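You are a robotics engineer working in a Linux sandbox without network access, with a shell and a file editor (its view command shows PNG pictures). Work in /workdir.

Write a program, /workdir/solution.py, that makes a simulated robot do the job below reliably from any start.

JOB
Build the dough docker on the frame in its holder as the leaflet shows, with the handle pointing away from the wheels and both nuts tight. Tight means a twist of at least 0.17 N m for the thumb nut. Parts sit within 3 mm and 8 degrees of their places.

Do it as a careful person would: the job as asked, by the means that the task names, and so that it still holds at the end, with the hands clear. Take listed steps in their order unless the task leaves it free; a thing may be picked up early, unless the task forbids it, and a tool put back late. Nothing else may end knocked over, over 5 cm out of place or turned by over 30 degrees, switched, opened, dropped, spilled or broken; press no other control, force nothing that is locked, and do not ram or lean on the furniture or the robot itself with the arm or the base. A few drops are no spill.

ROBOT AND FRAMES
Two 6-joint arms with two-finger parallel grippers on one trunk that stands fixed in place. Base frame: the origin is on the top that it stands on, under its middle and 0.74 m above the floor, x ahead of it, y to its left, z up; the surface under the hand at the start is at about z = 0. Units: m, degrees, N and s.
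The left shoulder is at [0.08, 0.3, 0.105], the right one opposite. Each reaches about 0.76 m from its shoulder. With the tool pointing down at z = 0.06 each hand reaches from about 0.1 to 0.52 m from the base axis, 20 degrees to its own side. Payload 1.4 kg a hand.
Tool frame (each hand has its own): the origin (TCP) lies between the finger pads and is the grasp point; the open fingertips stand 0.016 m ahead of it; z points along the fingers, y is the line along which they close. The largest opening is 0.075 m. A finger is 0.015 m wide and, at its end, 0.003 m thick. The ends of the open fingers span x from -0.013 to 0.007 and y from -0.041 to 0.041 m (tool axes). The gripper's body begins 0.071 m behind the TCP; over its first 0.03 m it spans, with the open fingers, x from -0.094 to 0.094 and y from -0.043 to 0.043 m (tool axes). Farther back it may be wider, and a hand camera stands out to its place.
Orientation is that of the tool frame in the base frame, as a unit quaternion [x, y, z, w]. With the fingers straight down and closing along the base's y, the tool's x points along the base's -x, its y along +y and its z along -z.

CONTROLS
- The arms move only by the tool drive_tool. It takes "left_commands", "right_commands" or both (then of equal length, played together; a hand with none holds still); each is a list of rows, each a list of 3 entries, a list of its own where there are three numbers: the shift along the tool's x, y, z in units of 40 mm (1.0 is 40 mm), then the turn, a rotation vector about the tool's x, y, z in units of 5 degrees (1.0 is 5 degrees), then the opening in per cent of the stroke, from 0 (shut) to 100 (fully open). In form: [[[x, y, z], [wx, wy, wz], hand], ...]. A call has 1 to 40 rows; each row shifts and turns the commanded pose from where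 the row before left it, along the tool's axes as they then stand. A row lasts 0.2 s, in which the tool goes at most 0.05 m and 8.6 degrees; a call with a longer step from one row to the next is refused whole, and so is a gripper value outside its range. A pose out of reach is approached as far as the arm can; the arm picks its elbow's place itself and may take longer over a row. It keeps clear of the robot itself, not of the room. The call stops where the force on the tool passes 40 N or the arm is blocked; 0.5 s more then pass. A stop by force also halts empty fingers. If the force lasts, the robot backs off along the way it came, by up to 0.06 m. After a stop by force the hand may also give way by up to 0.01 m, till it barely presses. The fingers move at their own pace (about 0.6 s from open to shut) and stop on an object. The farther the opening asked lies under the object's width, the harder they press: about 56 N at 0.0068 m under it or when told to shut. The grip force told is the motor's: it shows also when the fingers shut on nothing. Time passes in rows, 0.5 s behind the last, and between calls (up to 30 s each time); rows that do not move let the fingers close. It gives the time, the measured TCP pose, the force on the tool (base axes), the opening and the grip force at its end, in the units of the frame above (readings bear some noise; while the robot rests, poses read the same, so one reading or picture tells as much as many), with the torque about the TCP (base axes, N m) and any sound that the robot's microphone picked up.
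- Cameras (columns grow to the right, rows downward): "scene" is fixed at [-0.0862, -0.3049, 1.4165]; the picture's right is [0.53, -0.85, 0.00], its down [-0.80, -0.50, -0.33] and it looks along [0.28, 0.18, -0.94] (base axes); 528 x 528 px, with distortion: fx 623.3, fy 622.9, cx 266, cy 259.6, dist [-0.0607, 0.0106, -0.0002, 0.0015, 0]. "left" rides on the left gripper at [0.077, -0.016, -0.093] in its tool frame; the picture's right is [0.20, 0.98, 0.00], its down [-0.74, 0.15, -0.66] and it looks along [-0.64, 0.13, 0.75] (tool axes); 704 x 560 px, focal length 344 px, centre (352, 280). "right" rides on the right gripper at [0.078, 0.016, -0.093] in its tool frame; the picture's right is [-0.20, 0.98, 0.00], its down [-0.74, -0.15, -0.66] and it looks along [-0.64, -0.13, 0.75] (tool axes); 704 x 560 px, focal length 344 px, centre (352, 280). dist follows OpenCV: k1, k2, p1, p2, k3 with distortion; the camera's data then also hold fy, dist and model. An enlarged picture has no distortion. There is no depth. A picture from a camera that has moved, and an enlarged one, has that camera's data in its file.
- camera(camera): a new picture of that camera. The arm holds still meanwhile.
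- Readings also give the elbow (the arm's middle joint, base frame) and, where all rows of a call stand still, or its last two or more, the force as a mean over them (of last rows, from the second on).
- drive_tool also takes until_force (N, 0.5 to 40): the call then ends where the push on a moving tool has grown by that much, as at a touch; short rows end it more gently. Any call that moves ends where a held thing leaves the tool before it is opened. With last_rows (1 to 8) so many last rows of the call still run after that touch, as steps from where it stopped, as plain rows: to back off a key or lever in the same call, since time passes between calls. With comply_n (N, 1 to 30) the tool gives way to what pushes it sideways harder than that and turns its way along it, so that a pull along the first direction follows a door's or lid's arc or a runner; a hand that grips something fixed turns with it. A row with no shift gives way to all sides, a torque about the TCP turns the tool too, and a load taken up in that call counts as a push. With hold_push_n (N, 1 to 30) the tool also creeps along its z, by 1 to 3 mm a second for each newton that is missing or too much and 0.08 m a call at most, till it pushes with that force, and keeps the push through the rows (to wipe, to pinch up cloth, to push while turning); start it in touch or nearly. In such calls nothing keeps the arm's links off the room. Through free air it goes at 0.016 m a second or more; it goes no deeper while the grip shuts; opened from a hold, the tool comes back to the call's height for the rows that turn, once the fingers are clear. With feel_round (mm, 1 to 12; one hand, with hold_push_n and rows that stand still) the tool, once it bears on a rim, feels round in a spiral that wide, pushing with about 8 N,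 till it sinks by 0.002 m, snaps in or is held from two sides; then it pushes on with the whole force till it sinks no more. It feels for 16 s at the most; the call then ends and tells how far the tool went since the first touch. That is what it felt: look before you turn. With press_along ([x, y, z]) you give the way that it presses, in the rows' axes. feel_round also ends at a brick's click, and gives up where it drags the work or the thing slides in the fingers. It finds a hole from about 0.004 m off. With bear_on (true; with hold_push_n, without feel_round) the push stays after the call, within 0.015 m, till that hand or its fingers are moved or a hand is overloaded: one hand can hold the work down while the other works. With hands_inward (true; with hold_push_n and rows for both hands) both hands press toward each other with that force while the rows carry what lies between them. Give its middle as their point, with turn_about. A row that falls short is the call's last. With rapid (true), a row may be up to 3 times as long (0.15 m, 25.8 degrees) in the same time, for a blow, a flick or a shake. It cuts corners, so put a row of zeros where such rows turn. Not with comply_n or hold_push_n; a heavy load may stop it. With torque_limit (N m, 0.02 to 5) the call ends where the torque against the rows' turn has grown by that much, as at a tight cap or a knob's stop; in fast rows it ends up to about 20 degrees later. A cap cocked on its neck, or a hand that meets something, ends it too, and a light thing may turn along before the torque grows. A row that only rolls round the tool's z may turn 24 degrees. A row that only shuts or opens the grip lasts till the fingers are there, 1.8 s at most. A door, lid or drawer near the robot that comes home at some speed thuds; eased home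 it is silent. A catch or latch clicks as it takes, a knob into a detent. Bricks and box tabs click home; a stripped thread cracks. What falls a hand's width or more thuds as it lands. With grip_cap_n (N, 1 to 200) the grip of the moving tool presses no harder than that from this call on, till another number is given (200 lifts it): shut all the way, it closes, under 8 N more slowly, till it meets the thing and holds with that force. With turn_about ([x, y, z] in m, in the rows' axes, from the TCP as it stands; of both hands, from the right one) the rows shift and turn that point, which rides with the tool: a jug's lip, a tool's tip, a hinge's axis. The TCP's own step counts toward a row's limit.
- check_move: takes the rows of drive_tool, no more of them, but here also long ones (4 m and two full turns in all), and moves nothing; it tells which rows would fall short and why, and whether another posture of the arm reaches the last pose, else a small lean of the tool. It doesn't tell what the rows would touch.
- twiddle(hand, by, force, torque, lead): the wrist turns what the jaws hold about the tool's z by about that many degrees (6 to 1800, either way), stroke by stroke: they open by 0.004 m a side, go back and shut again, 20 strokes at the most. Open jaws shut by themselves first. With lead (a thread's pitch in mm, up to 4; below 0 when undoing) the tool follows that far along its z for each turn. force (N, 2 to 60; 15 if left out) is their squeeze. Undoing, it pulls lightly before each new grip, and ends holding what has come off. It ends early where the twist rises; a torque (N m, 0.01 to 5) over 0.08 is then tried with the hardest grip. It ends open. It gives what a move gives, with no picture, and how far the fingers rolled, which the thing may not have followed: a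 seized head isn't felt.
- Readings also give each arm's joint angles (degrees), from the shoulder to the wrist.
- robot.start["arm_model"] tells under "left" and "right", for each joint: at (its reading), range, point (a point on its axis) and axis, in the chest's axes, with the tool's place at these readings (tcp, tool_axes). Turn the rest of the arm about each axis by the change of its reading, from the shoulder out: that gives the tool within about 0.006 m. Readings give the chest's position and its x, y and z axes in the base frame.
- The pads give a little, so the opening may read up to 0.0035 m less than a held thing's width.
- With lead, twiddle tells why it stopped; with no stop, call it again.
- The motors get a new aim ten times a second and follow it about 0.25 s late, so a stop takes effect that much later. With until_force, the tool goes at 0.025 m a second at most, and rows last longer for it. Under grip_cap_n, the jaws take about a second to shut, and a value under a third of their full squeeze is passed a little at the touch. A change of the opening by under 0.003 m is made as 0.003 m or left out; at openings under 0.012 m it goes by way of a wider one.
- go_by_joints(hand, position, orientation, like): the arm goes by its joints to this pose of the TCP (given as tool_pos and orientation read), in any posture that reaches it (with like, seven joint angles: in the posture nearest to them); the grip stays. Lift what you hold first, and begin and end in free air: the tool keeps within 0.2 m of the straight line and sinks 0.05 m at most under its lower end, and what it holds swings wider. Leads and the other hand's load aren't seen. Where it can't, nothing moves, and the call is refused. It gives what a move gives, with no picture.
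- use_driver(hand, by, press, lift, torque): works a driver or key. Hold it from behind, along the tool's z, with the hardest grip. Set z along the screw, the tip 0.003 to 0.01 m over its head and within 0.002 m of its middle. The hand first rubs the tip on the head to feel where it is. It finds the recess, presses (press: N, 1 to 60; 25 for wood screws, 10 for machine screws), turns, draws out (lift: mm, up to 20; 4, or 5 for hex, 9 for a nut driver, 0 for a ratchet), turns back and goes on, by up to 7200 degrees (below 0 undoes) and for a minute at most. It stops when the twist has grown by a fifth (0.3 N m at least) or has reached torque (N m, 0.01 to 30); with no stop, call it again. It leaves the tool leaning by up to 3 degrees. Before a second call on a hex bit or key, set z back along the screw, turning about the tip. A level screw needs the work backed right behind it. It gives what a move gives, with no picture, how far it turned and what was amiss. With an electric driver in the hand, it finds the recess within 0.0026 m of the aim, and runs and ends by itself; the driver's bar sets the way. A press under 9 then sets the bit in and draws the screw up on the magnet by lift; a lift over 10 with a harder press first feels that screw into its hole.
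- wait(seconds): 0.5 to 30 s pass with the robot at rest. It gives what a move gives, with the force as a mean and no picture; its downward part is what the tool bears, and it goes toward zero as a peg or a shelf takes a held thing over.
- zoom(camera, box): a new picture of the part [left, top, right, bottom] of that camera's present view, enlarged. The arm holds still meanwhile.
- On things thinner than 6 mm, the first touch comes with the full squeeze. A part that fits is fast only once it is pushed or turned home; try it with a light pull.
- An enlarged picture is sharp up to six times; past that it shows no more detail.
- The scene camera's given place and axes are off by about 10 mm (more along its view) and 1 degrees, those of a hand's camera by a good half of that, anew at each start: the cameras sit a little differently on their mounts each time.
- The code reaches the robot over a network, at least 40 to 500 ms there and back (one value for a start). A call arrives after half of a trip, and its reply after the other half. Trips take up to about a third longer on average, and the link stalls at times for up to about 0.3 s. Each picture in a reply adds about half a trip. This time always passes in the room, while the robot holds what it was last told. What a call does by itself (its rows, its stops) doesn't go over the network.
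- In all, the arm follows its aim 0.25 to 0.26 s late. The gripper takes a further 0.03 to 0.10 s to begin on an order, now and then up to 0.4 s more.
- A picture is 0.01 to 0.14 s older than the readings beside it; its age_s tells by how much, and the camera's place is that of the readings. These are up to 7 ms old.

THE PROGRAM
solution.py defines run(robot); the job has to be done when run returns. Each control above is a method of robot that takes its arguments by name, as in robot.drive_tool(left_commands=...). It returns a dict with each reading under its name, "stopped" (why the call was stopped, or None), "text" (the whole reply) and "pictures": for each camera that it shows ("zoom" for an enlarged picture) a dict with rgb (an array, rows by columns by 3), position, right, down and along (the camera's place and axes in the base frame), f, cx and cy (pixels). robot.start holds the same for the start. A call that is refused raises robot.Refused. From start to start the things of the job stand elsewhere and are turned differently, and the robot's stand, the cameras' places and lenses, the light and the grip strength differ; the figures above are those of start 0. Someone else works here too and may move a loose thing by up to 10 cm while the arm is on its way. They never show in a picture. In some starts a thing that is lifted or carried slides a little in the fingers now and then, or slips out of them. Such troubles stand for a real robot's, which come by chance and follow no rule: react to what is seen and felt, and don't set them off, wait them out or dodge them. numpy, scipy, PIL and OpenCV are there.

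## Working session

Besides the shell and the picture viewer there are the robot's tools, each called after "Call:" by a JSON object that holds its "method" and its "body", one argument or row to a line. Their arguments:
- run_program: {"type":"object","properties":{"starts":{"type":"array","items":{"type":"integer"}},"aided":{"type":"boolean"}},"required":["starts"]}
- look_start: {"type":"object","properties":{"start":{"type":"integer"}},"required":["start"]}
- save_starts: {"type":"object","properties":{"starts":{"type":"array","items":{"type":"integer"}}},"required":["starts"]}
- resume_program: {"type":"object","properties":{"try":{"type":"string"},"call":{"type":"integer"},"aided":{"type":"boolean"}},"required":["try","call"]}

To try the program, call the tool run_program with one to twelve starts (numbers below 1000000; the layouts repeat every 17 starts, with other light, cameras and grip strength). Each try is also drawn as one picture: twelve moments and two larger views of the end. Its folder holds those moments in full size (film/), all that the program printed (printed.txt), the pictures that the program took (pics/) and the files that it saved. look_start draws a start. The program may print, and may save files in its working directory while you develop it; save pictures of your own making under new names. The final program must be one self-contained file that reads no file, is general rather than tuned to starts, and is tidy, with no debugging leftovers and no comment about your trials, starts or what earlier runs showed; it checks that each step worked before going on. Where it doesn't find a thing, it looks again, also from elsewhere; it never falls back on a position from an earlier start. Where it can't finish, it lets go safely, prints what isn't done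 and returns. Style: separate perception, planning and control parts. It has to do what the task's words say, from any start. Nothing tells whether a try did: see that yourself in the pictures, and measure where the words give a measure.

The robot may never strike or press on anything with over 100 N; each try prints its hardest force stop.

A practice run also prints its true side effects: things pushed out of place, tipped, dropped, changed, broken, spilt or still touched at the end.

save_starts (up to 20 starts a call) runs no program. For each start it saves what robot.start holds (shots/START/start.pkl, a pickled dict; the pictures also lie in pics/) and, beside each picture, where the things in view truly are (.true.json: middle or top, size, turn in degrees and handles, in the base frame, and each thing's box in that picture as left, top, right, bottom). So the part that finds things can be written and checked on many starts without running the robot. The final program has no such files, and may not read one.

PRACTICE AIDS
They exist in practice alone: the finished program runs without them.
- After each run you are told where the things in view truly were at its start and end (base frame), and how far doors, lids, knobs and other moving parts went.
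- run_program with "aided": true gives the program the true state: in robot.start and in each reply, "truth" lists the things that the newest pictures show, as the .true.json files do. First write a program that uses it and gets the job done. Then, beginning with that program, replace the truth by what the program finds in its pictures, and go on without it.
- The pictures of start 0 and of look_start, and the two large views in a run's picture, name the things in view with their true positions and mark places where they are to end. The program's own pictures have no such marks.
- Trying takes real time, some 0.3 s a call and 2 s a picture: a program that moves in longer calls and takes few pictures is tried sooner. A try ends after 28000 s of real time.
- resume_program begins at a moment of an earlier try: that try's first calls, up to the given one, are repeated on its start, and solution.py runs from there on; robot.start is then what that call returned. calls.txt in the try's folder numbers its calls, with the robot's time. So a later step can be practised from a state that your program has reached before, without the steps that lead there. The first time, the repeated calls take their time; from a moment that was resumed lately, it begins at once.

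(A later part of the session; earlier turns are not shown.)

```bash
cd /workdir/dev && cat src/f1_scene.py src/f2_sight.py src/f3_find.py
```

```text
# =============================================================================
# Perception: what is known of the table
# =============================================================================
class Scene:
    def __init__(self):
        self.holder = self.frame = self.leaflet = self.rest = None
        self.loose, self.mounted = [], []
        self.lost_near = None     # where a part was last known to be, till it is looked for
        self.misses = []          # places where a part was expected and a close look showed none

    def things(self):
        return self.loose + self.mounted

    def missing(self, kind):
        return STOCK[kind] - sum(thing.kind is kind for thing in self.things())

    def is_free(self, point, margin):
        return all(thing.gap_to(point) > margin for thing in self.loose)

    def assembly(self):
        """The edge model of the frame with all that is on it; the wheels may have spun, so their spikes are left out."""
        shape = Shape().add(FRAME).add(HOLDER, edges=False)
        for thing in self.mounted:
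            shape.add(HUB if thing.kind is WHEEL else thing.kind.shape, inverse(self.frame) @ thing.pose)
        return shape

    def cover(self):
        """What stands on the table and is no loose part, as solids that hide the table."""
        shape = Shape()
        shape.drum(75, 0, 300)
        if self.leaflet is not None:
            depth, height = LEAFLET_LENGTH * np.sin(np.radians(LEAFLET_LEAN)), LEAFLET_LENGTH * np.cos(np.radians(LEAFLET_LEAN))
            corners = [(x, side * (LEAFLET_WIDTH / 2 + 8), z) for side in (-1, 1) for x, z in ((-12, 0), (depth, 0), (depth - 12, height))]
            shape.solid(carried(self.leaflet, np.array(corners) * MM) / MM)
        if self.holder is not None:
            shape.solid(carried(self.holder, box_corners((-68, -43, 0), (68, 43, PLATE_TOP)) * MM) / MM)
            shape.add(self.assembly(), self.frame, edges=False)
        return shape

    def furniture(self):
        """The leaflet with all behind it, and the wall along the table's right end."""
        solids = []
        if self.leaflet is not None:
            depth = LEAFLET_LENGTH * np.sin(np.radians(LEAFLET_LEAN))
            board = box((0, -LEAFLET_WIDTH / 2, 0), (120, LEAFLET_WIDTH / 2, LEAFLET_LENGTH))
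            solids += [board.at(self.leaflet @ pose(rotation=turn([0, LEAFLET_LEAN, 0]))),
                       box((depth, -1500, 0), (depth + 500, 1500, 1000)).at(self.leaflet)]
        if self.holder is not None:
            rightward = spun_about_z(self.holder, 180 * (self.holder[1, 0] > 0))
            solids.append(box((TABLE_END + 55, -1500, 0), (1500, 1500, 1000)).at(rightward))
        return solids

    def fixtures(self):
        """The holder, the frame and the link's block; till the frame is found, all the room between the hands."""
        if self.holder is None:
            return [box((330, -200, 0), (900, 200, STUD_TOP))]
        solids = [box((-65, -40, 0), (65, 40, PLATE_TOP)).at(self.holder), box((-86, -12, 0), (86, 12, 7)).at(self.holder)]
        solids += [cylinder(radius, 0, top, x).at(self.frame) for x in (ROUND_POST, SQUARE_POST)
                   for radius, top in ((6, SHOULDER), (3, STUD_TOP))]
        if self.rest is not None:
            solids += [box((-29, -17, 0), (29, 17, REST_HEIGHT)).at(self.rest), box((-50, -12, 0), (50, 12, 6)).at(self.rest)]
        return solids


# =============================================================================
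# Perception: a part from close by, in the fingers and on the frame
# =============================================================================
PAD = np.array([0.0, 0.0, 9 * MM])      # where the fingers bear on a part, in the tool's axes


def fit_loose(shot, thing, reach):
    """A fit of a loose part within reach (m) of where it is believed to lie."""
    kind, far = thing.kind, reach > 0.01
    yaws = np.arange(-15, 16, 6) if far and (kind.spin or lean_of(thing.pose) > 45) else (0,)
    slides = (0, -0.03, 0.03) if far and kind is HANDLE else (0,)
    guesses = [shot.seen(turned_about(thing.pose, thing.middle, turn(UP * yaw)) @ pose((slide, 0, 0)))
               for slide in slides for yaw in yaws]
    up = np.abs(thing.pose[2, :3])
    fit = locate(kind.shape, shot.view, guesses, trust(5 * MM, 1 + 4 * up[:2], 1 + 4 * up[2]), reach, keep=3 * len(slides))
    draw(shot, [(kind.shape, fit.pose)], "sight")  # DBG
    return fit


def shows_bore(shot, T):
    """Whether the upper face of the handle's socket, seen at pose T, has the dark bore in it; None if it is hidden."""
    picture, up = shot.view.pictures[-1], shot.camera[2, :3]
    square = np.stack(np.meshgrid(*[np.arange(-10, 10.1, 1)] * 2), axis=-1).reshape(-1, 2)
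    points = carried(T, 13 * MM * UP) + 13 * MM * up + square * MM @ np.array([T[:3, 0], np.cross(up, T[:3, 0])])
    pixels, size = picture.project(points), np.abs(square).max(1)
    if not picture.contains(pixels).all() or shot.view.blind.hides(points, np.zeros(3)).mean() > 0.2:
        return None
    light = picture.rgb[tuple(pixels.round().astype(int).T[::-1])].mean(1) + 5
    note("bore", np.percentile(light[size <= 4], 25) / np.median(light[size >= 8]))  # DBG
    return np.percentile(light[size <= 4], 25) < 0.75 * np.median(light[size >= 8])


def sight_part(shot, thing, reach):
    """A loose part within reach (m) of where it is believed to lie: its pose, and how well it is shown."""
    kind, fit = thing.kind, fit_loose(shot, thing, reach)
    if kind is NUT and reach > 0.01:
        other = fit_loose(shot, thing.twin(), reach)
        thing, fit = (thing.twin(), other) if other.support > fit.support + 0.04 else (thing, fit)
    seen, standing = Thing(kind, shot.camera @ fit.pose), abs(thing.pose[2, 2]) > 0.7
    yaw = turn_vector(seen.pose[:3, :3] @ thing.pose[:3, :3].T)[2] if kind.spin or not standing else 0
    if kind is HANDLE and reach > 0.01 and shows_bore(shot, fit.pose) not in (None, standing):
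        thing = thing.twin()
    return shifted(turned_about(thing.pose, thing.middle, turn(UP * yaw)), seen.middle - thing.middle), fit.support


def find_held(kind, view, tool, hold):
    """A part between the fingers of a tool (in the camera's axes); it may have swung or slid since it had that hold."""
    best = locate(kind.shape, view, [tool @ hold], trust(1.5 * MM, (1, 1.5), 1), 2.5 * MM, scale=2.5, keep=2)
    for swings, reach in (((-10, -5, 5, 10), 3 * MM), (range(-40, 41, 5), 10 * MM)):
        guesses = [tool @ turned_about(hold, PAD, turn([0, swing, 0])) for swing in swings]
        fit = locate(kind.shape, view, guesses, trust(2 * MM, (1, 2), 1), reach, scale=2.5, keep=4)
        if fit.support > 0.9 * best.support and fit.evidence > 1.15 * best.evidence:
            best = fit
        if best.support > 0.45:
            break
    return best


def watch_held(shot, assembly, frame, kind, fingers, relative, hold):
    """Fits of a part in the other hand's fingers, believed at that pose relative to the frame, and of the frame."""
    gripped = Shape().add(kind.shape).add(fingers, inverse(hold))
    seen = shot.seen(frame)
    stand = locate(assembly, shot.view.behind(gripped, seen @ relative), [seen], trust(2 * MM, 0.7, 0.7), 6 * MM)
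    view = shot.view.behind(assembly, stand.pose)
    tool = locate(gripped, view, [stand.pose @ relative], trust(2 * MM, 1, 1), 6 * MM, scale=2).pose @ inverse(hold)
    return find_held(kind, view.behind(fingers, tool), tool, hold), stand


def relative_pose(sightings):
    """The part's pose in the frame's axes, from fits of both in each of some views."""
    first, total, pull = None, np.zeros((6, 6)), np.zeros(6)
    for part, frame in sightings:
        relative = inverse(frame.pose) @ part.pose
        first = relative if first is None else first
        back = relative[:3, :3].T
        carry = np.block([[back, -back @ np.cross(relative[:3, 3], np.eye(3)).T], [np.zeros((3, 3)), back]])
        sight = np.append(part.pose[:3, 3] @ part.pose[:3, :3], np.zeros(3))
        weights = np.linalg.inv(np.linalg.inv(part.weights) + carry @ np.linalg.inv(frame.weights) @ carry.T
                                + 0.015 ** 2 * np.outer(sight, sight) + np.linalg.inv(trust(0.15 * MM, 0.3, 0.3)))
        total, pull = total + weights, pull + weights @ drift(first, relative)
    step = np.linalg.solve(total, pull)
    return first @ pose(step[:3], turn(np.degrees(step[3:])))


def find_on_post(shot, assembly, frame, kind, seat, low, high):
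    """Fits of a part that is on its post, between those heights (m) over its seat, and of the frame."""
    shape = HUB if kind is WHEEL else kind.shape
    seen = shot.seen(frame)
    stand = locate(assembly, shot.view.behind(shape, seen @ raised(seat, max(low, 0))), [seen], trust(2 * MM, 1, 1), 6 * MM)
    guesses = [stand.pose @ raised(seat, height) for height in np.arange(low, high + 2 * MM, 2 * MM)]
    play = (0.3 if kind is NUT else 0.6) * MM
    part = locate(shape, shot.view.behind(assembly, stand.pose), guesses,
                  trust((play, play, 2 * MM), 0.5 if kind is NUT else 1.5, 2), 1.5 * MM, scale=2.5, keep=4)
    draw(shot, [(shape, part.pose), (assembly, stand.pose)], "post")  # DBG
    return part, stand


# =============================================================================
# Perception: finding things on the table
# =============================================================================
MAP_STEP, MAP_HEIGHT, MAP_RANGE = 4 * MM, 12 * MM, 0.56
MAP_POINTS = np.stack(np.meshgrid(np.arange(0, 0.85, MAP_STEP), np.arange(-0.7, 0.7, MAP_STEP), MAP_HEIGHT),
                      axis=-1)[:, :, 0]
LEAST_SUPPORT = {HANDLE: 0.58, WHEEL: 0.45, NUT: 0.45, RING: 0.45, SLEEVE: 0.5, LINK: 0.66}


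class TableMap:
    """A wide view laid flat on the table, and how strongly each tint shows there."""

    def __init__(self, shot, cover):
        self.shot, picture, camera = shot, shot.view.pictures[-1], shot.camera
        points = carried(inverse(camera), MAP_POINTS)
        pixels = picture.project(points)
        self.range = np.linalg.norm(points, axis=-1)
        seen = picture.contains(pixels) & (self.range < MAP_RANGE)
        seen[seen] = ~shot.view.blind.hides(points[seen], np.zeros(3))
        seen[seen] = ~cover.hides(MAP_POINTS[seen], camera[:3, 3])
        self.seen = cv2.erode(seen.astype(np.uint8), np.ones((3, 3), np.uint8)) > 0
        colours = cv2.remap(cv2.GaussianBlur(picture.rgb, (0, 0), 1.2), pixels.astype(np.float32), None, cv2.INTER_LINEAR)
        grey = np.median(colours[seen], axis=0) if seen.any() else np.full(3, 128)
        colours[~self.seen] = grey
        red, green, blue = np.moveaxis(np.log((colours + 10.0) / (grey + 10.0)), -1, 0)
        light = np.log((colours[..., 1] + 10.0) / (cv2.medianBlur(colours[..., 1].copy(), 25) + 10.0))
        plain = np.maximum(np.abs(red - green), np.abs(green - blue)) < 0.22
        tints = {"white": light * plain / 0.35, "black": -light * plain / 0.7,
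                 "green": (green - np.maximum(red, blue)) / 0.35,
                 "red": (red - green - 1.5 * np.abs(green - blue)) / 0.6,
                 "wood": np.minimum(2.5 * (red - green), green - blue - 0.3 * (red - green)) / 0.25}
        self.tints = {name: np.clip(1.25 * tint - 0.25, 0, 1).astype(np.float32) for name, tint in tints.items()}
        self.tints["any"] = np.max(list(self.tints.values()), axis=0)

    def spots(self, tint, size):
        """Places where a patch of about that size (mm) has the tint, and how promising each is."""
        blur = 0.3 * size * MM / MAP_STEP
        patch = cv2.GaussianBlur(self.tints[tint], (0, 0), blur) - cv2.GaussianBlur(self.tints[tint], (0, 0), 4 * blur)
        peaks = (patch >= cv2.dilate(patch, np.ones((7, 7), np.uint8))) & (patch > 0.1) & self.seen
        return [(strength / (far + 0.15), self.shot, point)
                for strength, far, point in zip(patch[peaks], self.range[peaks], MAP_POINTS[peaks])]


def at_height(eye, point, height):
    """Where the eye's ray through the point has that height."""
    return eye + (point - eye) * (height - eye[2]) / (point[2] - eye[2])


def fit_on_table(kind, shot, spot, lie):
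    """A part that lies in that way (its pose at the origin) round the spot, and how well the view shows it."""
    eye, middle = shot.camera[:3, 3], kind.solids[0].pose[:3, 3]
    height = carried(lie, middle)[2]
    period = kind.spin if lean_of(lie) < 45 or lean_of(lie) > 135 else 360
    guesses = []
    for yaw in np.arange(0, period or 1, min(period / 4, 12) or 1):
        T = upright((0, 0, 0), yaw) @ lie
        guesses.append(shot.seen(shifted(T, at_height(eye, spot, height) - carried(T, middle))))
    fit = locate(kind.shape, shot.view.wide(), guesses, trust(12 * MM, 2, 6), (8 + 0.25 * kind.length) * MM, scale=0.8)
    T = shot.camera @ fit.pose
    whole = len(kind.shape.outline(inverse(fit.pose)[:3, 3])[0])
    found = at_height(eye, carried(T, middle), height)
    T = upright((0, 0, 0), heading_of((T[:3, :3] @ lie[:3, :3].T)[:, 0])) @ lie
    return Thing(kind, shifted(T, found - carried(T, middle))), fit.support * min(1, fit.count / (0.8 * whole))


def lies_of(kind, fallen):
    """The ways in which a part may lie on the table, as its poses at the origin."""
    lies = [pose(UP * REST_HEIGHT * MM)] if kind is LINK else []
    if fallen or not lies:
        lies.append(np.eye(4))
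    if fallen and kind not in (WHEEL, LINK):
        lies.append(pose(UP * kind.width / 2 * MM, turn([90, 0, 0])))
    if fallen and kind is NUT:
        lies.append(pose(UP * kind.height * MM, turn([180, 0, 0])))
    return lies


def candidates(maps, scene, kind):
    """Spots that may be a part of that kind and are not yet accounted for, the most promising first."""
    tried = []
    for _, shot, spot in sorted((spot for table in maps for spot in table.spots(kind.tint, min(kind.length, 60))),
                                key=lambda spot: -spot[0]):
        if scene.is_free(spot, 6 * MM) and sum(np.linalg.norm(spot - other) < 0.025 for other in tried) < 3:
            tried.append(spot)
            yield shot, spot


def find_parts(maps, scene, fallen):
    """Adds to the scene those of the missing parts that the maps show, the best shown first."""
    spots = {kind: candidates(maps, scene, kind) for kind in STOCK}
    for _, (kind, least) in itertools.product(range(3), LEAST_SUPPORT.items()):
        batch = itertools.islice(spots[kind], 12 + 5 * scene.missing(kind) if scene.missing(kind) else 0)
        found = [fit_on_table(kind, shot, spot, lie) for shot, spot in batch for lie in lies_of(kind, fallen)]
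        for thing, support in sorted(found, key=lambda find: -find[1]):
            doubt = 0.04 * sum(np.linalg.norm(miss - thing.middle) < 0.02 for miss in scene.misses) ** 2
            if support > least + doubt and scene.missing(kind) and scene.is_free(thing.middle, 10 * MM):
                note("found", kind.name, round(support, 2), thing.middle[:2] / MM, round(lean_of(thing.pose)), versus(kind, thing.pose))  # DBG
                scene.loose.append(thing)
                if kind is LINK and scene.rest is None:
                    scene.rest = upright(thing.pose[:3, 3] * (1, 1, 0), yaw_of(thing.pose))


def either_way(view, T):
    """The frame in its holder near that pose, the better way round, and its lead in evidence over the other."""
    worse, better = sorted((refine(FRAME_IN_HOLDER, view, start, start, trust(0.03, 5, 8))
                            for start in (T, spun_about_z(T, 180))), key=lambda fit: fit.evidence)
    return better, better.evidence - worse.evidence


def find_holder(maps):
    """The frame in its holder, at one of the largest patches of wood, from cameras that may be some degrees off."""
    spots = sorted((spot for table in maps for spot in table.spots("wood", 100)), key=lambda spot: -spot[0])
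    for _, shot, spot in spots[:6]:
        eye, guesses = shot.camera[:3, 3], []
        for x, y in itertools.product((-4, 0, 4), repeat=2):
            camera = turned_about(shot.camera, eye, turn([x, y, 0]))
            middle = at_height(eye, carried(camera @ inverse(shot.camera), spot), MAP_HEIGHT)
            guesses += [inverse(camera) @ upright(middle * (1, 1, 0), yaw) for yaw in range(0, 180, 15)]
        view = shot.view.wide()
        fit, _ = either_way(view, locate(FRAME_IN_HOLDER, view, guesses, trust(0.03, 5, 8), 0.04, scale=0.4, keep=5).pose)
        note("holder", round(fit.support, 2), fit.count, versus(None, shot.camera @ fit.pose))  # DBG
        if fit.support > 0.55 and fit.count > 150:
            seen = shot.camera @ fit.pose
            return upright(seen[:3, 3] * (1, 1, 0), yaw_of(seen))
    return None


def sight_holder(shot, holder, roughly):
    """The frame in its holder from close by; roughly tells that the camera may still be some degrees off."""
    if roughly:
        pivot = shot.arm.tool(shot.joints)[:3, 3]
        guesses = [shot.seen(turned_about(holder, pivot, turn([x, y, 0]))) for x in range(-6, 7, 3) for y in range(-6, 7, 3)]
        fit = locate(FRAME_IN_HOLDER, shot.view.wide(), guesses, trust(0.03, 5, 5), 0.03, scale=0.7, keep=5)
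    else:
        fit = locate(FRAME_IN_HOLDER, shot.view, [shot.seen(holder)], trust(0.01, 2, 2), 0.008, scale=0.8, keep=2)
    return either_way(shot.view, fit.pose)


def find_leaflet(shots):
    """The leaflet's pose: the middle of its lower edge, with x pointing away. It is lighter than what lies round it."""
    lean = np.radians(LEAFLET_LEAN)
    slope, side = np.array([np.sin(lean), 0, np.cos(lean)]), np.array([0.0, 1.0, 0.0])
    border = [(side * y, slope) for y in np.linspace(-0.47, 0.47, 14) * LEAFLET_WIDTH]
    border += [(side * end * LEAFLET_WIDTH / 2 + slope * up, -end * side)
               for end in (-1, 1) for up in np.linspace(0.05, 0.7, 8) * LEAFLET_LENGTH]
    border, inward = np.moveaxis(np.array(border), 1, 0)
    lights = []
    for shot in shots:
        picture = shot.view.pictures[-1].reduced(2)
        light = np.log(cv2.morphologyEx(picture.rgb[..., 1], cv2.MORPH_CLOSE, np.ones((5, 5), np.uint8)) + np.float32(10))
        rays = picture.rays(np.moveaxis(np.indices(light.shape)[::-1, ::4, ::4], 0, -1))
        hidden = shot.view.blind.hides(rays.reshape(-1, 3), np.zeros(3)).reshape(rays.shape[:2]).astype(np.uint8)
        light[cv2.resize(cv2.dilate(hidden, np.ones((3, 3), np.uint8)), light.shape[::-1]) > 0] = np.nan
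        lights.append((inverse(shot.camera), picture, light))

    def score(places, margin):
        local = np.vstack([border + margin * inward, border - margin * inward]) * MM
        points = local @ spun(2, -np.radians(places[:, 2])) + (places * (1, 1, 0))[:, None]
        total = np.zeros(len(places))
        for camera, picture, light in lights:
            pixels = picture.project(carried(camera, points)).astype(np.float32)
            inside, outside = np.split(cv2.remap(light, pixels, None, cv2.INTER_NEAREST, borderValue=np.nan), 2, axis=1)
            total += np.nansum(np.clip(inside - outside, -0.3, 0.3), axis=1)
        return total

    places = np.array(list(itertools.product(np.arange(0.3, 0.8, 0.025), np.arange(-0.45, 0.46, 0.03), range(-72, 73, 8))))
    step = np.array([0.025, 0.03, 8])
    for margin in (22, 14, 9, 6):
        scores = score(places, margin)
        best = places[np.argsort(-scores)[:12]]
        step /= 2
        places = np.unique((best[:, None] + step * np.array(list(itertools.product((-1, 0, 1), repeat=3)))).reshape(-1, 3), axis=0)
    return upright(best[0] * (1, 1, 0), best[0, 2]) if scores.max() > 6 else None
```

```bash
cd /workdir/dev && cat src/g_plan.py
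```

```text
# =============================================================================
# Planning: what the arms must keep clear of
# =============================================================================
TABLE = box((-2000, -2000, -500), (2000, 2000, 0))
TRUNK = cylinder(58, 0, 900)
HEADROOM = 22 * MM        # kept over the table on the way, for parts that lie where they are not expected


@lru_cache(maxsize=32)
def finger_balls(opening):
    """Balls (x, y, z, radius) that fill both fingers at that opening (mm), in the tool's axes."""
    balls = []
    for z in (14, 10, 6, 2, -3, -8, -14, -21, -30, -41):
        thickness = np.interp(z, (-48, -13.3, 16), (20.5, 6.4, 1.8))
        radius = max(thickness / 2, 2.0)
        front = np.interp(z, (-48, -25, 16), (-58, -40, -7.4))
        for x in np.linspace(front + radius, 7.2 - radius, round((7.2 - front) / (2.4 * radius)) + 1):
            balls += [(x, side * (opening + thickness) / 2, z, radius) for side in (-1, 1)]
    return np.array(balls) * MM


def gripper_balls(arm):
    camera = arm.read_mount[:3, 3] / MM
    balls = [(x, y, -69, 17) for x in (-80, -55, -30, -5) for y in (-36, -12, 12, 36)]
    balls += [(-44, 0, -105, 32), (-44, 0, -140, 32), (-44, 0, -170, 42)]
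    balls += [(*camera, 17), (*(camera + (9, 0, -22)), 20)]
    balls += [(*(camera + share * ((-20, 0, -125) - camera)), 8) for share in (0.3, 0.5, 0.7)]
    return np.array(balls) * MM


def part_balls(kind, hold):
    """Balls that fill a held part, in the tool's axes."""
    low, high = np.array(kind.solids[-1].half), kind.height * MM
    radius = min(high, kind.width * MM) / 2
    reach = np.maximum(low[:2] + kind.solids[-1].radius - radius, 0)
    spots = [np.linspace(-r, r, round(2 * r / radius) + 1) for r in (*reach, high / 2 - radius)]
    centres = np.array(list(itertools.product(*spots)))
    if kind.solids[-1].radius:
        centres[:, :2] *= np.minimum(1, reach[0] / (np.linalg.norm(centres[:, :2], axis=1, keepdims=True) + 1e-9))
    centres = carried(hold, centres + kind.solids[-1].pose[:3, 3])
    return np.column_stack([centres, np.full(len(centres), radius)])


def rod_between(a, b, radius):
    return Solid(pose((a + b) / 2, shortest_turn(UP, b - a)), UP * (np.linalg.norm(b - a) / 2 + 0.6 * radius), radius)


def arm_solids(arm, joints):
    shoulder, elbow, knuckle, wrist = arm.bones(joints)
    tool = arm.tool(joints)
    return [rod_between(shoulder, elbow, 0.04), rod_between(elbow, knuckle, 0.06), rod_between(knuckle, wrist, 0.045),
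            box((-100, -60, -170), (15, 60, 16)).at(tool), box((0, -35, -130), (95, 35, -75)).at(tool)]


def foot_solids(arm, berth):
    """An arm's column and the flat plate under it, with a berth (mm) round them."""
    place = pose((*arm.base[:2], 0))
    plate = Solid(place, np.array([40, 102, 8 + berth]) * MM, berth * MM)
    return [cylinder(20 + berth, 0, 135 + berth).at(place), plate]


def gaps(balls, solids, horizon=0.03):
    """For each stack of balls (n, m, 4) the least gap to any of the solids, up to the horizon."""
    least = np.full(len(balls), horizon)
    if not len(balls):
        return least
    middle = balls[..., :3].mean(1)
    extent = (np.linalg.norm(balls[..., :3] - middle[:, None], axis=-1) + balls[..., 3]).max(1)
    for solid in solids:
        near = np.flatnonzero(solid.distances(middle) < extent + horizon)
        if len(near):
            least[near] = np.minimum(least[near], (solid.distances(balls[near, :, :3]) - balls[near, :, 3]).min(1))
    return least


def placed(balls, poses):
    centres = balls[:, :3] @ poses[:, :3, :3].transpose(0, 2, 1) + poses[:, None, :3, 3]
    return np.concatenate([centres, np.broadcast_to(balls[:, 3:], centres.shape[:2] + (1,))], axis=-1)


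def balls_along(a, b, shares, radius):
    centres = a[:, None] + np.array(shares)[:, None] * (b - a)[:, None]
    return np.concatenate([centres, np.full(centres.shape[:2] + (1,), radius)], axis=-1)


class Room:
    """The free room of one arm, with the other arm at the given joint angles; shunned poses have failed before.

    The margin is kept from the joints' limits (degrees) and from obstacles (mm).
    """

    def __init__(self, arm, scene, other, other_joints, shunned=(), margin=3.0):
        self.arm, self.scene, self.shunned, self.margin = arm, scene, shunned, margin
        self.far = scene.furniture() + [TRUNK] + foot_solids(other, 20)[:1] + arm_solids(other, other_joints)
        self.fixed = self.far + foot_solids(arm, 10)[:1] + scene.fixtures()
        self.berths = foot_solids(other, 70) + foot_solids(arm, 28)     # where the robot may refuse to go

    def things(self, but=None):
        return [solid for thing in self.scene.things() if thing is not but for solid in thing.solids()]

    def body_gap(self, joints, tools, solids):
        shoulder, elbow, knuckle, wrist = self.arm.bones(joints)
        gripper = placed(gripper_balls(self.arm), tools)
        upper_arm = balls_along(shoulder, elbow, (0.3, 0.55, 0.8, 1.0), 0.042)
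        forearm = np.concatenate([balls_along(elbow, knuckle, (0.25, 0.5, 0.75, 1.0), 0.045),
                                  balls_along(knuckle, wrist, (0.5,), 0.042)], axis=1)
        hand = np.concatenate([gripper, placed(np.array([(0, 0, -0.01, 0.045)]), tools)], axis=1)
        offsets, along = hand[..., :3] - shoulder[:, None], unit(elbow - shoulder)[:, None]
        offsets -= np.clip(np.sum(offsets * along, -1, keepdims=True), 0, UPPER_ARM) * along
        own = np.min(np.linalg.norm(offsets, axis=-1) - hand[..., 3], axis=1) - 0.032
        return np.min([gaps(gripper, solids), gaps(forearm, solids), gaps(upper_arm, self.far), own], axis=0)

    def gap(self, joints, opening, load=None):
        """The least gap of the whole arm, and of the balls that it carries, to anything."""
        tools = self.arm.tool(joints)
        balls = finger_balls(round(opening)) if load is None else np.vstack([finger_balls(round(opening)), load])
        solids = self.fixed + self.things() + [TABLE.at(pose(UP * HEADROOM))]
        return np.minimum(self.body_gap(joints, tools, solids), gaps(placed(balls, tools), solids))

    def cost(self, tools, opening, target=None):
        """How awkward each pose is, with the fingers round the target; infinite where it can't be taken."""
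        shape, tools = tools.shape[:-2], tools.reshape(-1, 4, 4)
        joints = self.arm.joints_for(tools)
        slack = self.arm.slack(joints)
        cost = np.full(len(tools), np.inf)
        for T in self.shunned:
            alike = np.sum(tools[:, :3, :3] * T[:3, :3], axis=(1, 2)) > 1 + 2 * np.cos(np.radians(9))
            slack[alike & (np.linalg.norm(tools[:, :3, 3] - T[:3, 3], axis=1) < 0.025)] = 0
        good = np.flatnonzero(slack > self.margin)
        solids = self.fixed + self.things(but=target)
        body = self.body_gap(joints[good], tools[good], solids + [TABLE] + (target.solids() if target else [])) / MM
        good, body = good[body > self.margin], body[body > self.margin]
        balls = placed(finger_balls(round(opening)), tools[good])
        fingers, floor = gaps(balls, solids) / MM, gaps(balls, [TABLE]) / MM
        berth = sum(np.maximum(10 - gaps(placed(part, tools[good]), self.berths) / MM, 0)
                    for part in (gripper_balls(self.arm), finger_balls(round(opening))))
        awkward = (np.maximum(1 - slack[good] / 12, 0) ** 2 * 6 + np.maximum(1 - body / 15, 0) ** 2 * 8 + 0.3 * berth
                   + np.maximum(1 - fingers / 8, 0) ** 2 * 6 + (joints[good, 4] / 60) ** 2 + (joints[good, 5] / 110) ** 2)
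        cost[good] = np.where(np.minimum(fingers, floor) > 0.4 * self.margin, awkward, np.inf)
        return cost.reshape(shape)

    def hindrance(self, tools, thing):
        """How badly other things stand between the camera and a part, from each pose; infinite if they hide it."""
        eyes = (tools @ self.arm.camera_in_tool)[:, :3, 3]
        line = balls_along(np.broadcast_to(thing.middle, eyes.shape), eyes, np.linspace(0.15, 1, 12), 0.0)
        gap = gaps(line, self.fixed + self.things(but=thing)) / MM
        return np.where(gap > 0, 4 * np.maximum(1 - gap / 10, 0), np.inf)

    def routes(self, start, goal, opening, load=None):
        """Joint angles to pass through from start to goal, clear of everything: all such ways, the best first."""
        if self.arm.slack(goal) < 0:
            return
        ends = self.arm.tool(np.array([start, goal]))[:, :3, 3]
        end_gaps = self.gap(np.array([start, goal]), opening, load)
        known = {}

        def free(a, b, margin):
            key = (a.tobytes(), b.tobytes(), margin)
            if key not in known:
                joints = np.linspace(a, b, int(np.abs(b - a).max() / 1.5) + 3)
                away = np.linalg.norm(self.arm.tool(joints)[:, None, :3, 3] - ends, axis=-1)
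                needed = np.minimum(margin, (end_gaps - 1.5 * MM + 0.25 * away).min(1))
                known[key] = bool(np.all(self.gap(joints, opening, load) >= needed))
            return known[key]

        outs, ins = self.stopovers(start), self.stopovers(goal)
        ways = [[]] + [[via] for via in outs + ins] + [[a, b] for a in outs for b in ins]
        ways = sorted(([start, *way, goal] for way in ways),
                      key=lambda way: np.abs(np.diff(way, axis=0)).max(1).sum() + 8 * len(way))
        for margin in (22 * MM, 10 * MM):
            for way in ways:
                if all(free(a, b, margin) for a, b in zip(way[:1] + way[-2:0:-1], way[1:2] + way[:1:-1])):
                    yield way[1:]

    def stopovers(self, joints):
        """Postures above this one and nearer to the shoulder."""
        T = self.arm.tool(joints)
        inward = unit((self.arm.base - T[:3, 3]) * (1, 1, 0))
        poses = [shifted(T, UP * up + inward * back) for up in (0.03, 0.07, 0.13) for back in (0, 0.07)]
        poses += [shifted(T, UP * up + inward * 0.16) for up in (0.04, 0.11)]
        poses += [tool_pose((*self.arm.base[:2], 0) + reach * direction(joints[0]) + UP * height, joints[0], 35)
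                  for reach, height in ((0.27, 0.13), (0.27, 0.25), (0.38, 0.23))]
        return [via for via in self.arm.joints_for(np.array(poses)) if self.arm.slack(via) > 2]


# =============================================================================
# Planning: grasps
# =============================================================================
HOVER = 40 * MM           # from a grasp to where the hand looks before it goes down
APPROACH = (18, 14, 10)   # mm of a part's underside above the studs, where the hand looks first; the most that it can
FINGER_PLAY = 14.0        # mm by which the fingers open wider than the part
RELEASE_PLAY = 8.0
REGRIP = 5.0              # the cost of setting a part down and taking it again


@lru_cache(maxsize=8)
def grips(kind):
    """Tool poses in the part's axes that take it between the fingertips, and what each costs."""
    poses, costs = [], []
    for (x, height, roll, cost), heading, tilt in itertools.product(kind.sites, (0, 180), range(-50, 61, 5)):
        if heading and kind.spin < 360:
            continue
        R = tool_pose((0, 0, 0), heading, tilt)[:3, :3]
        lowest = R @ (np.copysign(7.0, tilt), 0, 16)
        lead = np.interp(tilt, (-25, 25), (-1, 1)) * (7.5 if kind is WHEEL else 5.5 if height < 4.5 else 3.5)
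        over = R @ (lead, 0, 16)
        level = pose(np.array([x - over[0], 0, height - lowest[2]]) * MM, R)
        poses.append(turned_about(level, UP * kind.height / 2 * MM, turn([roll, 0, 0])))
        costs.append(cost + ((tilt - 32) / 20) ** 2 + (20 if kind is WHEEL and not 25 <= abs(tilt) <= 60 else 0))
    return np.array(poses), np.array(costs)


def spins(step, finest=10):
    return np.array([upright((0, 0, 0), angle) for angle in np.arange(0, 360, step or finest)])


@dataclass
class Transfer:
    """How a part is taken from where it lies, and where it is taken to."""
    arm: Arm
    thing: Thing
    grip: np.ndarray      # the tool in the part's axes
    pick: np.ndarray      # the tool where it takes the part
    stop: np.ndarray      # where the part is set down for a better grip; None if it goes straight to its seat
    cost: float


def lifted(poses, heights):
    poses = np.repeat(poses[..., None, :, :], len(heights), axis=-3)
    poses[..., 2, 3] += heights
    return poses


def likenesses(thing):
    """The poses of a part that cannot be told from its own, and that do not stand on their heads."""
    poses = thing.pose @ spins(thing.kind.spin)
    if thing.kind is not NUT:
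        poses = np.concatenate([poses, poses @ pose(UP * thing.kind.height * MM, turn([180, 0, 0]))])
    return poses[poses[:, 2, 2] > min(-0.5, poses[:, 2, 2].max() - 0.1)]


def ways_out(room, thing, tools):
    """For each grasp the shift to where the hand looks first, straight up or else slanting back, and its cost."""
    slanting = HOVER * (0.7 * UP - 1.1 * unit(tools[:, :3, 2] * (1, 1, 0)))
    outs, cost = np.zeros((len(tools), 3)), np.full(len(tools), np.inf)
    for shifts, extra in ((np.broadcast_to(HOVER * UP, outs.shape), 0), (slanting, 8)):
        left = np.isinf(cost)
        outs[left] = shifts[left]
        poses = np.repeat(tools[None, left], 2, axis=0)
        poses[..., :3, 3] += np.multiply.outer((0.5, 1), outs[left])
        cost[left] = (0.3 * room.cost(poses, thing.kind.width + FINGER_PLAY, thing).sum(0)
                      + room.hindrance(poses[1], thing) + extra)
    return outs, cost


def pick_costs(room, thing):
    """For each grip on a part, the best tool pose and its cost."""
    kind = thing.kind
    poses, costs = grips(kind)
    tools = likenesses(thing)[None] @ poses[:, None]
    cost = room.cost(tools, kind.width + FINGER_PLAY, thing) + 100 * (tools[..., 2, 1] - poses[:, None, 2, 1]) ** 2
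    fine = np.isfinite(cost)
    cost[fine] += room.hindrance(tools[fine], thing) + ways_out(room, thing, tools[fine])[1]
    return tools[np.arange(len(poses)), cost.argmin(1)], cost.min(1) + costs / 2


def free_descent(room, step, tools):
    """How far above its seat (m) each grip must let the part go, and how awkward the way there is."""
    top = STUD_TOP + APPROACH[-1] - step.z
    worst, left = np.zeros(len(tools)), np.full(len(tools), np.inf)
    going = np.arange(len(tools))
    for height in np.linspace(top, 1.5, int(top / 7) + 2):
        cost = room.cost(lifted(tools[going], [height * MM])[:, 0], step.kind.width + RELEASE_PLAY)
        if step.z + height > SHOULDER - min(step.kind.height, 20) - 8:
            worst[going] = np.maximum(worst[going], cost)
        going = going[cost < worst[going] + 4]
        left[going] = height * MM
    return left, worst


def stroke_lengths(cost):
    """From the costs of headings all round, how far the hand can turn clockwise from each."""
    easy = cost < 7
    lengths, going = np.zeros(cost.shape), easy
    for back in range(1, cost.shape[-1]):
        going = going & np.roll(easy, back, axis=-1)
        lengths += going * 360 / cost.shape[-1]
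    return lengths


def mount_costs(room, step, poses):
    """For each of these grips, the best pose of the seated part and its cost."""
    kind = step.kind
    seats = room.scene.frame @ step.seat @ spins(kind.spin if kind.spin > 90 else 0)
    left, worst = free_descent(room, step, (seats[None] @ poses[:, None]).reshape(-1, 4, 4))
    cost = (worst + (left / 0.035) ** 2).reshape(len(poses), -1)
    if kind in (LINK, NUT, TIPS):
        cost[left.reshape(cost.shape) > 2 * MM] = np.inf
    if kind is HANDLE:      # it jams unless it is held at its bore till all of that is on the post
        cost[left.reshape(cost.shape) > (SHOULDER - kind.height - step.z) * MM] = np.inf
        cost[np.abs(poses[:, 0] @ np.append(PAD, 1)) > 16 * MM] = np.inf
    if kind is NUT:
        cost = cost / 2 + (240 / (stroke_lengths(cost) + 1e-3)) ** 2
    return seats[cost.argmin(1)], cost.min(1)


def plan_push(room, step):
    """The tool's pose with its fingertips on the seated part, on both sides of the post, and the cost of that."""
    poses, costs = grips(TIPS)
    seats, cost = mount_costs(room, Step(TIPS, step.x, step.z + step.kind.height + 3), poses)
    best = np.argmin(cost + costs)
    return raised(seats[best] @ poses[best], -3 * MM), cost[best] + costs[best]


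def spare_places(room, kind, attitude=np.eye(3), period=360):
    """Poses of a part in that attitude, turned every 30 degrees of the period, at clear places in reach of both arms."""
    handle = next(step for step in leaflet_steps() if step.kind is HANDLE)
    solids = room.fixed + room.things() + Thing(HANDLE, room.scene.frame @ pose((handle.x * MM, 0, 0))).solids()
    grid = np.array([(x, y, 0.01) for x in np.arange(0.18, 0.43, 0.02) for y in np.arange(-0.4, 0.41, 0.02)])
    clear = np.min([solid.distances(grid) for solid in solids], axis=0)
    lowest = np.min(kind.shape.creases[:, 0] @ attitude[2])
    lie = pose(-attitude @ kind.solids[0].pose[:3, 3] * (1, 1, 0) - lowest * UP, attitude)
    places = []
    for _ in range(6):
        spot = grid[np.argmax(np.minimum(clear, 0.11) - 0.08 * np.abs(grid[:, 1]))] * (1, 1, 0)
        clear[np.linalg.norm(grid - spot, axis=1) < 0.1] = 0
        places += [upright(spot, yaw) @ lie for yaw in range(0, period, 30)]
    return np.array([T for T in places if gaps(part_balls(kind, T)[None], solids)[0] > 15 * MM]).reshape(-1, 4, 4)


def resting_places(room, kind, grip, attitude=np.eye(3)):
    """Poses at which a part that is held by that grip can be set down in that attitude, the handiest first."""
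    places = spare_places(room, kind, attitude)
    cost = room.cost(lifted(places @ grip, [2 * MM])[:, 0], kind.width + RELEASE_PLAY)
    return places[np.argsort(cost)[:np.isfinite(cost).sum()]]


def plan_turn_over(rooms, thing):
    """A move that sets a handle or a nut down so far turned that it tips onto its next side."""
    kind, plans = thing.kind, []
    poses = grips(kind)[0]
    for room, sense in itertools.product(rooms, (-1, 1)):
        picks, picking = pick_costs(room, thing.twin())
        puts = spare_places(room, kind, turn(sense * np.array([66, 0, 0] if kind is HANDLE else [0, 85, 0])))[:, None] @ poses
        cost = room.cost(puts, kind.width) + picking
        if np.isfinite(cost).any():
            i, k = np.unravel_index(cost.argmin(), cost.shape)
            grip = inverse(thing.pose) @ picks[k]
            plans.append(Transfer(room.arm, thing, grip, picks[k], puts[i, k] @ inverse(grip), cost[i, k]))
    return min(plans, key=lambda plan: plan.cost, default=None)


def plan_transfer(rooms, things, step, aside=False):
    """The next move of one of these parts: to its seat, or aside to where a grip for that can be had."""
    poses, costs = grips(step.kind)
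    mounting = np.array([mount_costs(room, step, poses)[1] for room in rooms]) + costs / 2

    def table(stops):
        return map(np.array, zip(*[zip(*[pick_costs(room, stop) for room in rooms]) for stop in stops]))

    def cheapest(total):
        return np.unravel_index(total.argmin(), total.shape), total.min()

    picks, picking = table(things)
    (i, a, k), cost = cheapest(picking + (np.inf if aside else mounting))
    best = Transfer(rooms[a].arm, things[i], poses[k], picks[i, a, k], None, cost)
    stops = [Thing(step.kind, T) for T in spare_places(rooms[0], step.kind, period=step.kind.spin if step.kind.spin > 90 else 1)]
    if stops and cost > REGRIP + mounting.min():
        puts, putting = table(stops)
        rest = (putting + mounting).min((1, 2))
        hops = (putting[:, None] + putting[None]).min((2, 3)) + REGRIP
        for _ in range(2):
            rest = np.minimum(rest, (hops + rest).min(1))
        (i, j, a, k), cost = cheapest(picking[:, None] + (putting + rest[:, None, None])[None] + REGRIP)
        if cost < best.cost:
            best = Transfer(rooms[a].arm, things[i], poses[k], picks[i, a, k], puts[j, a, k] @ inverse(poses[k]), cost)
    if np.isfinite(best.cost):
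        return best
    return plan_turn_over(rooms, things[0]) if step.kind in (HANDLE, NUT) and lean_of(things[0].pose) > 45 else None


def shut_in_by(rooms, step):
    """A loose part that would be much harder to take once the step is done; None if there is none."""
    scene = rooms[0].scene
    things = [thing for thing in scene.loose if thing.kind is not step.kind]

    def hardness():
        return np.array([min(pick_costs(room, thing)[1].min() for room in rooms) for thing in things])

    now = hardness()
    scene.mounted.append(Thing(step.kind, scene.frame @ step.seat))
    later = hardness()
    scene.mounted.pop()
    return next(itertools.compress(things, later > now + REGRIP), None)


# =============================================================================
# Planning: places to wait and to look from
# =============================================================================
def parking(arm):
    swing = 55 * arm.outward
    return tool_pose(np.append(arm.base[:2], 0.22) + 0.22 * direction(swing), swing, 30)


def lookouts(room, point, across):
    """Poses from which the camera sees the point from well aside of that heading, the best first."""
    choices = np.array(list(itertools.product(range(-130, 131, 10), (0.14, 0.19, 0.24), (30, 40, 50))))
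    tools = np.array([tool_pose(point - back * direction(heading) + 0.03 * UP, heading, tilt)
                      for heading, back, tilt in choices])
    cost = room.cost(tools, MAX_OPENING) + 10 * choices[:, 1] + 8 * np.cos(np.radians(choices[:, 0] - across)) ** 2
    fine = np.flatnonzero(np.isfinite(cost))
    fine = fine[room.gap(room.arm.joints_for(tools[fine]), MAX_OPENING) > 25 * MM]
    return tools[fine[np.argsort(cost[fine])]]


def clearness(reach):
    """The chance that a part is made out from that far."""
    return np.clip((MAP_RANGE - reach) / 0.3, 0, 0.85)


def likely_places(rooms, near):
    """For each point of the table's map, the odds that a part lost near that point, or never seen, lies there."""
    odds = 0.004 * np.max([np.linalg.norm(MAP_POINTS - room.arm.base, axis=-1) < 0.66 for room in rooms], axis=0)
    if near is not None:
        odds += (1 + (np.linalg.norm((MAP_POINTS - near)[..., :2], axis=-1) / 0.13) ** 2) ** -2.5
    return odds * (np.min([solid.distances(MAP_POINTS) for solid in rooms[0].fixed], axis=0) > 0)


def overlooks(room, odds):
    """Poses from which the camera sees the table, each with the share of the odds that it covers."""
    arm, cover = room.arm, room.scene.cover()
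    tools = np.array([tool_pose(np.append(arm.base[:2], height) + reach * direction(swing), swing + aside, tilt)
                      for swing in range(-100, 101, 20) for aside in (-70, -35, 0, 35, 70)
                      for reach, height, tilt in ((0.18, 0.14, 0), (0.26, 0.17, 0), (0.34, 0.18, 15), (0.42, 0.19, 25),
                                                  (0.5, 0.18, 30))])
    tools = tools[np.isfinite(room.cost(tools, 0))]
    tools = tools[room.gap(arm.joints_for(tools), 0) > 25 * MM]
    marks = np.searchsorted(np.cumsum(odds), (np.arange(200) + 0.5) / 200 * odds.sum())
    points = MAP_POINTS.reshape(-1, 3)[marks]
    views = []
    for T in tools:
        camera = T @ arm.camera_in_tool
        local = carried(inverse(camera), points)
        chance = clearness(np.linalg.norm(local, axis=1)) * arm.lens.contains(arm.lens.project(local), 30)
        seen = np.flatnonzero(chance)
        hidden = (finger_shape(0).hides(carried(inverse(T), points[seen]), arm.camera_in_tool[:3, 3])
                  | cover.hides(points[seen], camera[:3, 3]))
        views.append((chance[seen[~hidden]].sum() / len(points), T))
    return views
```

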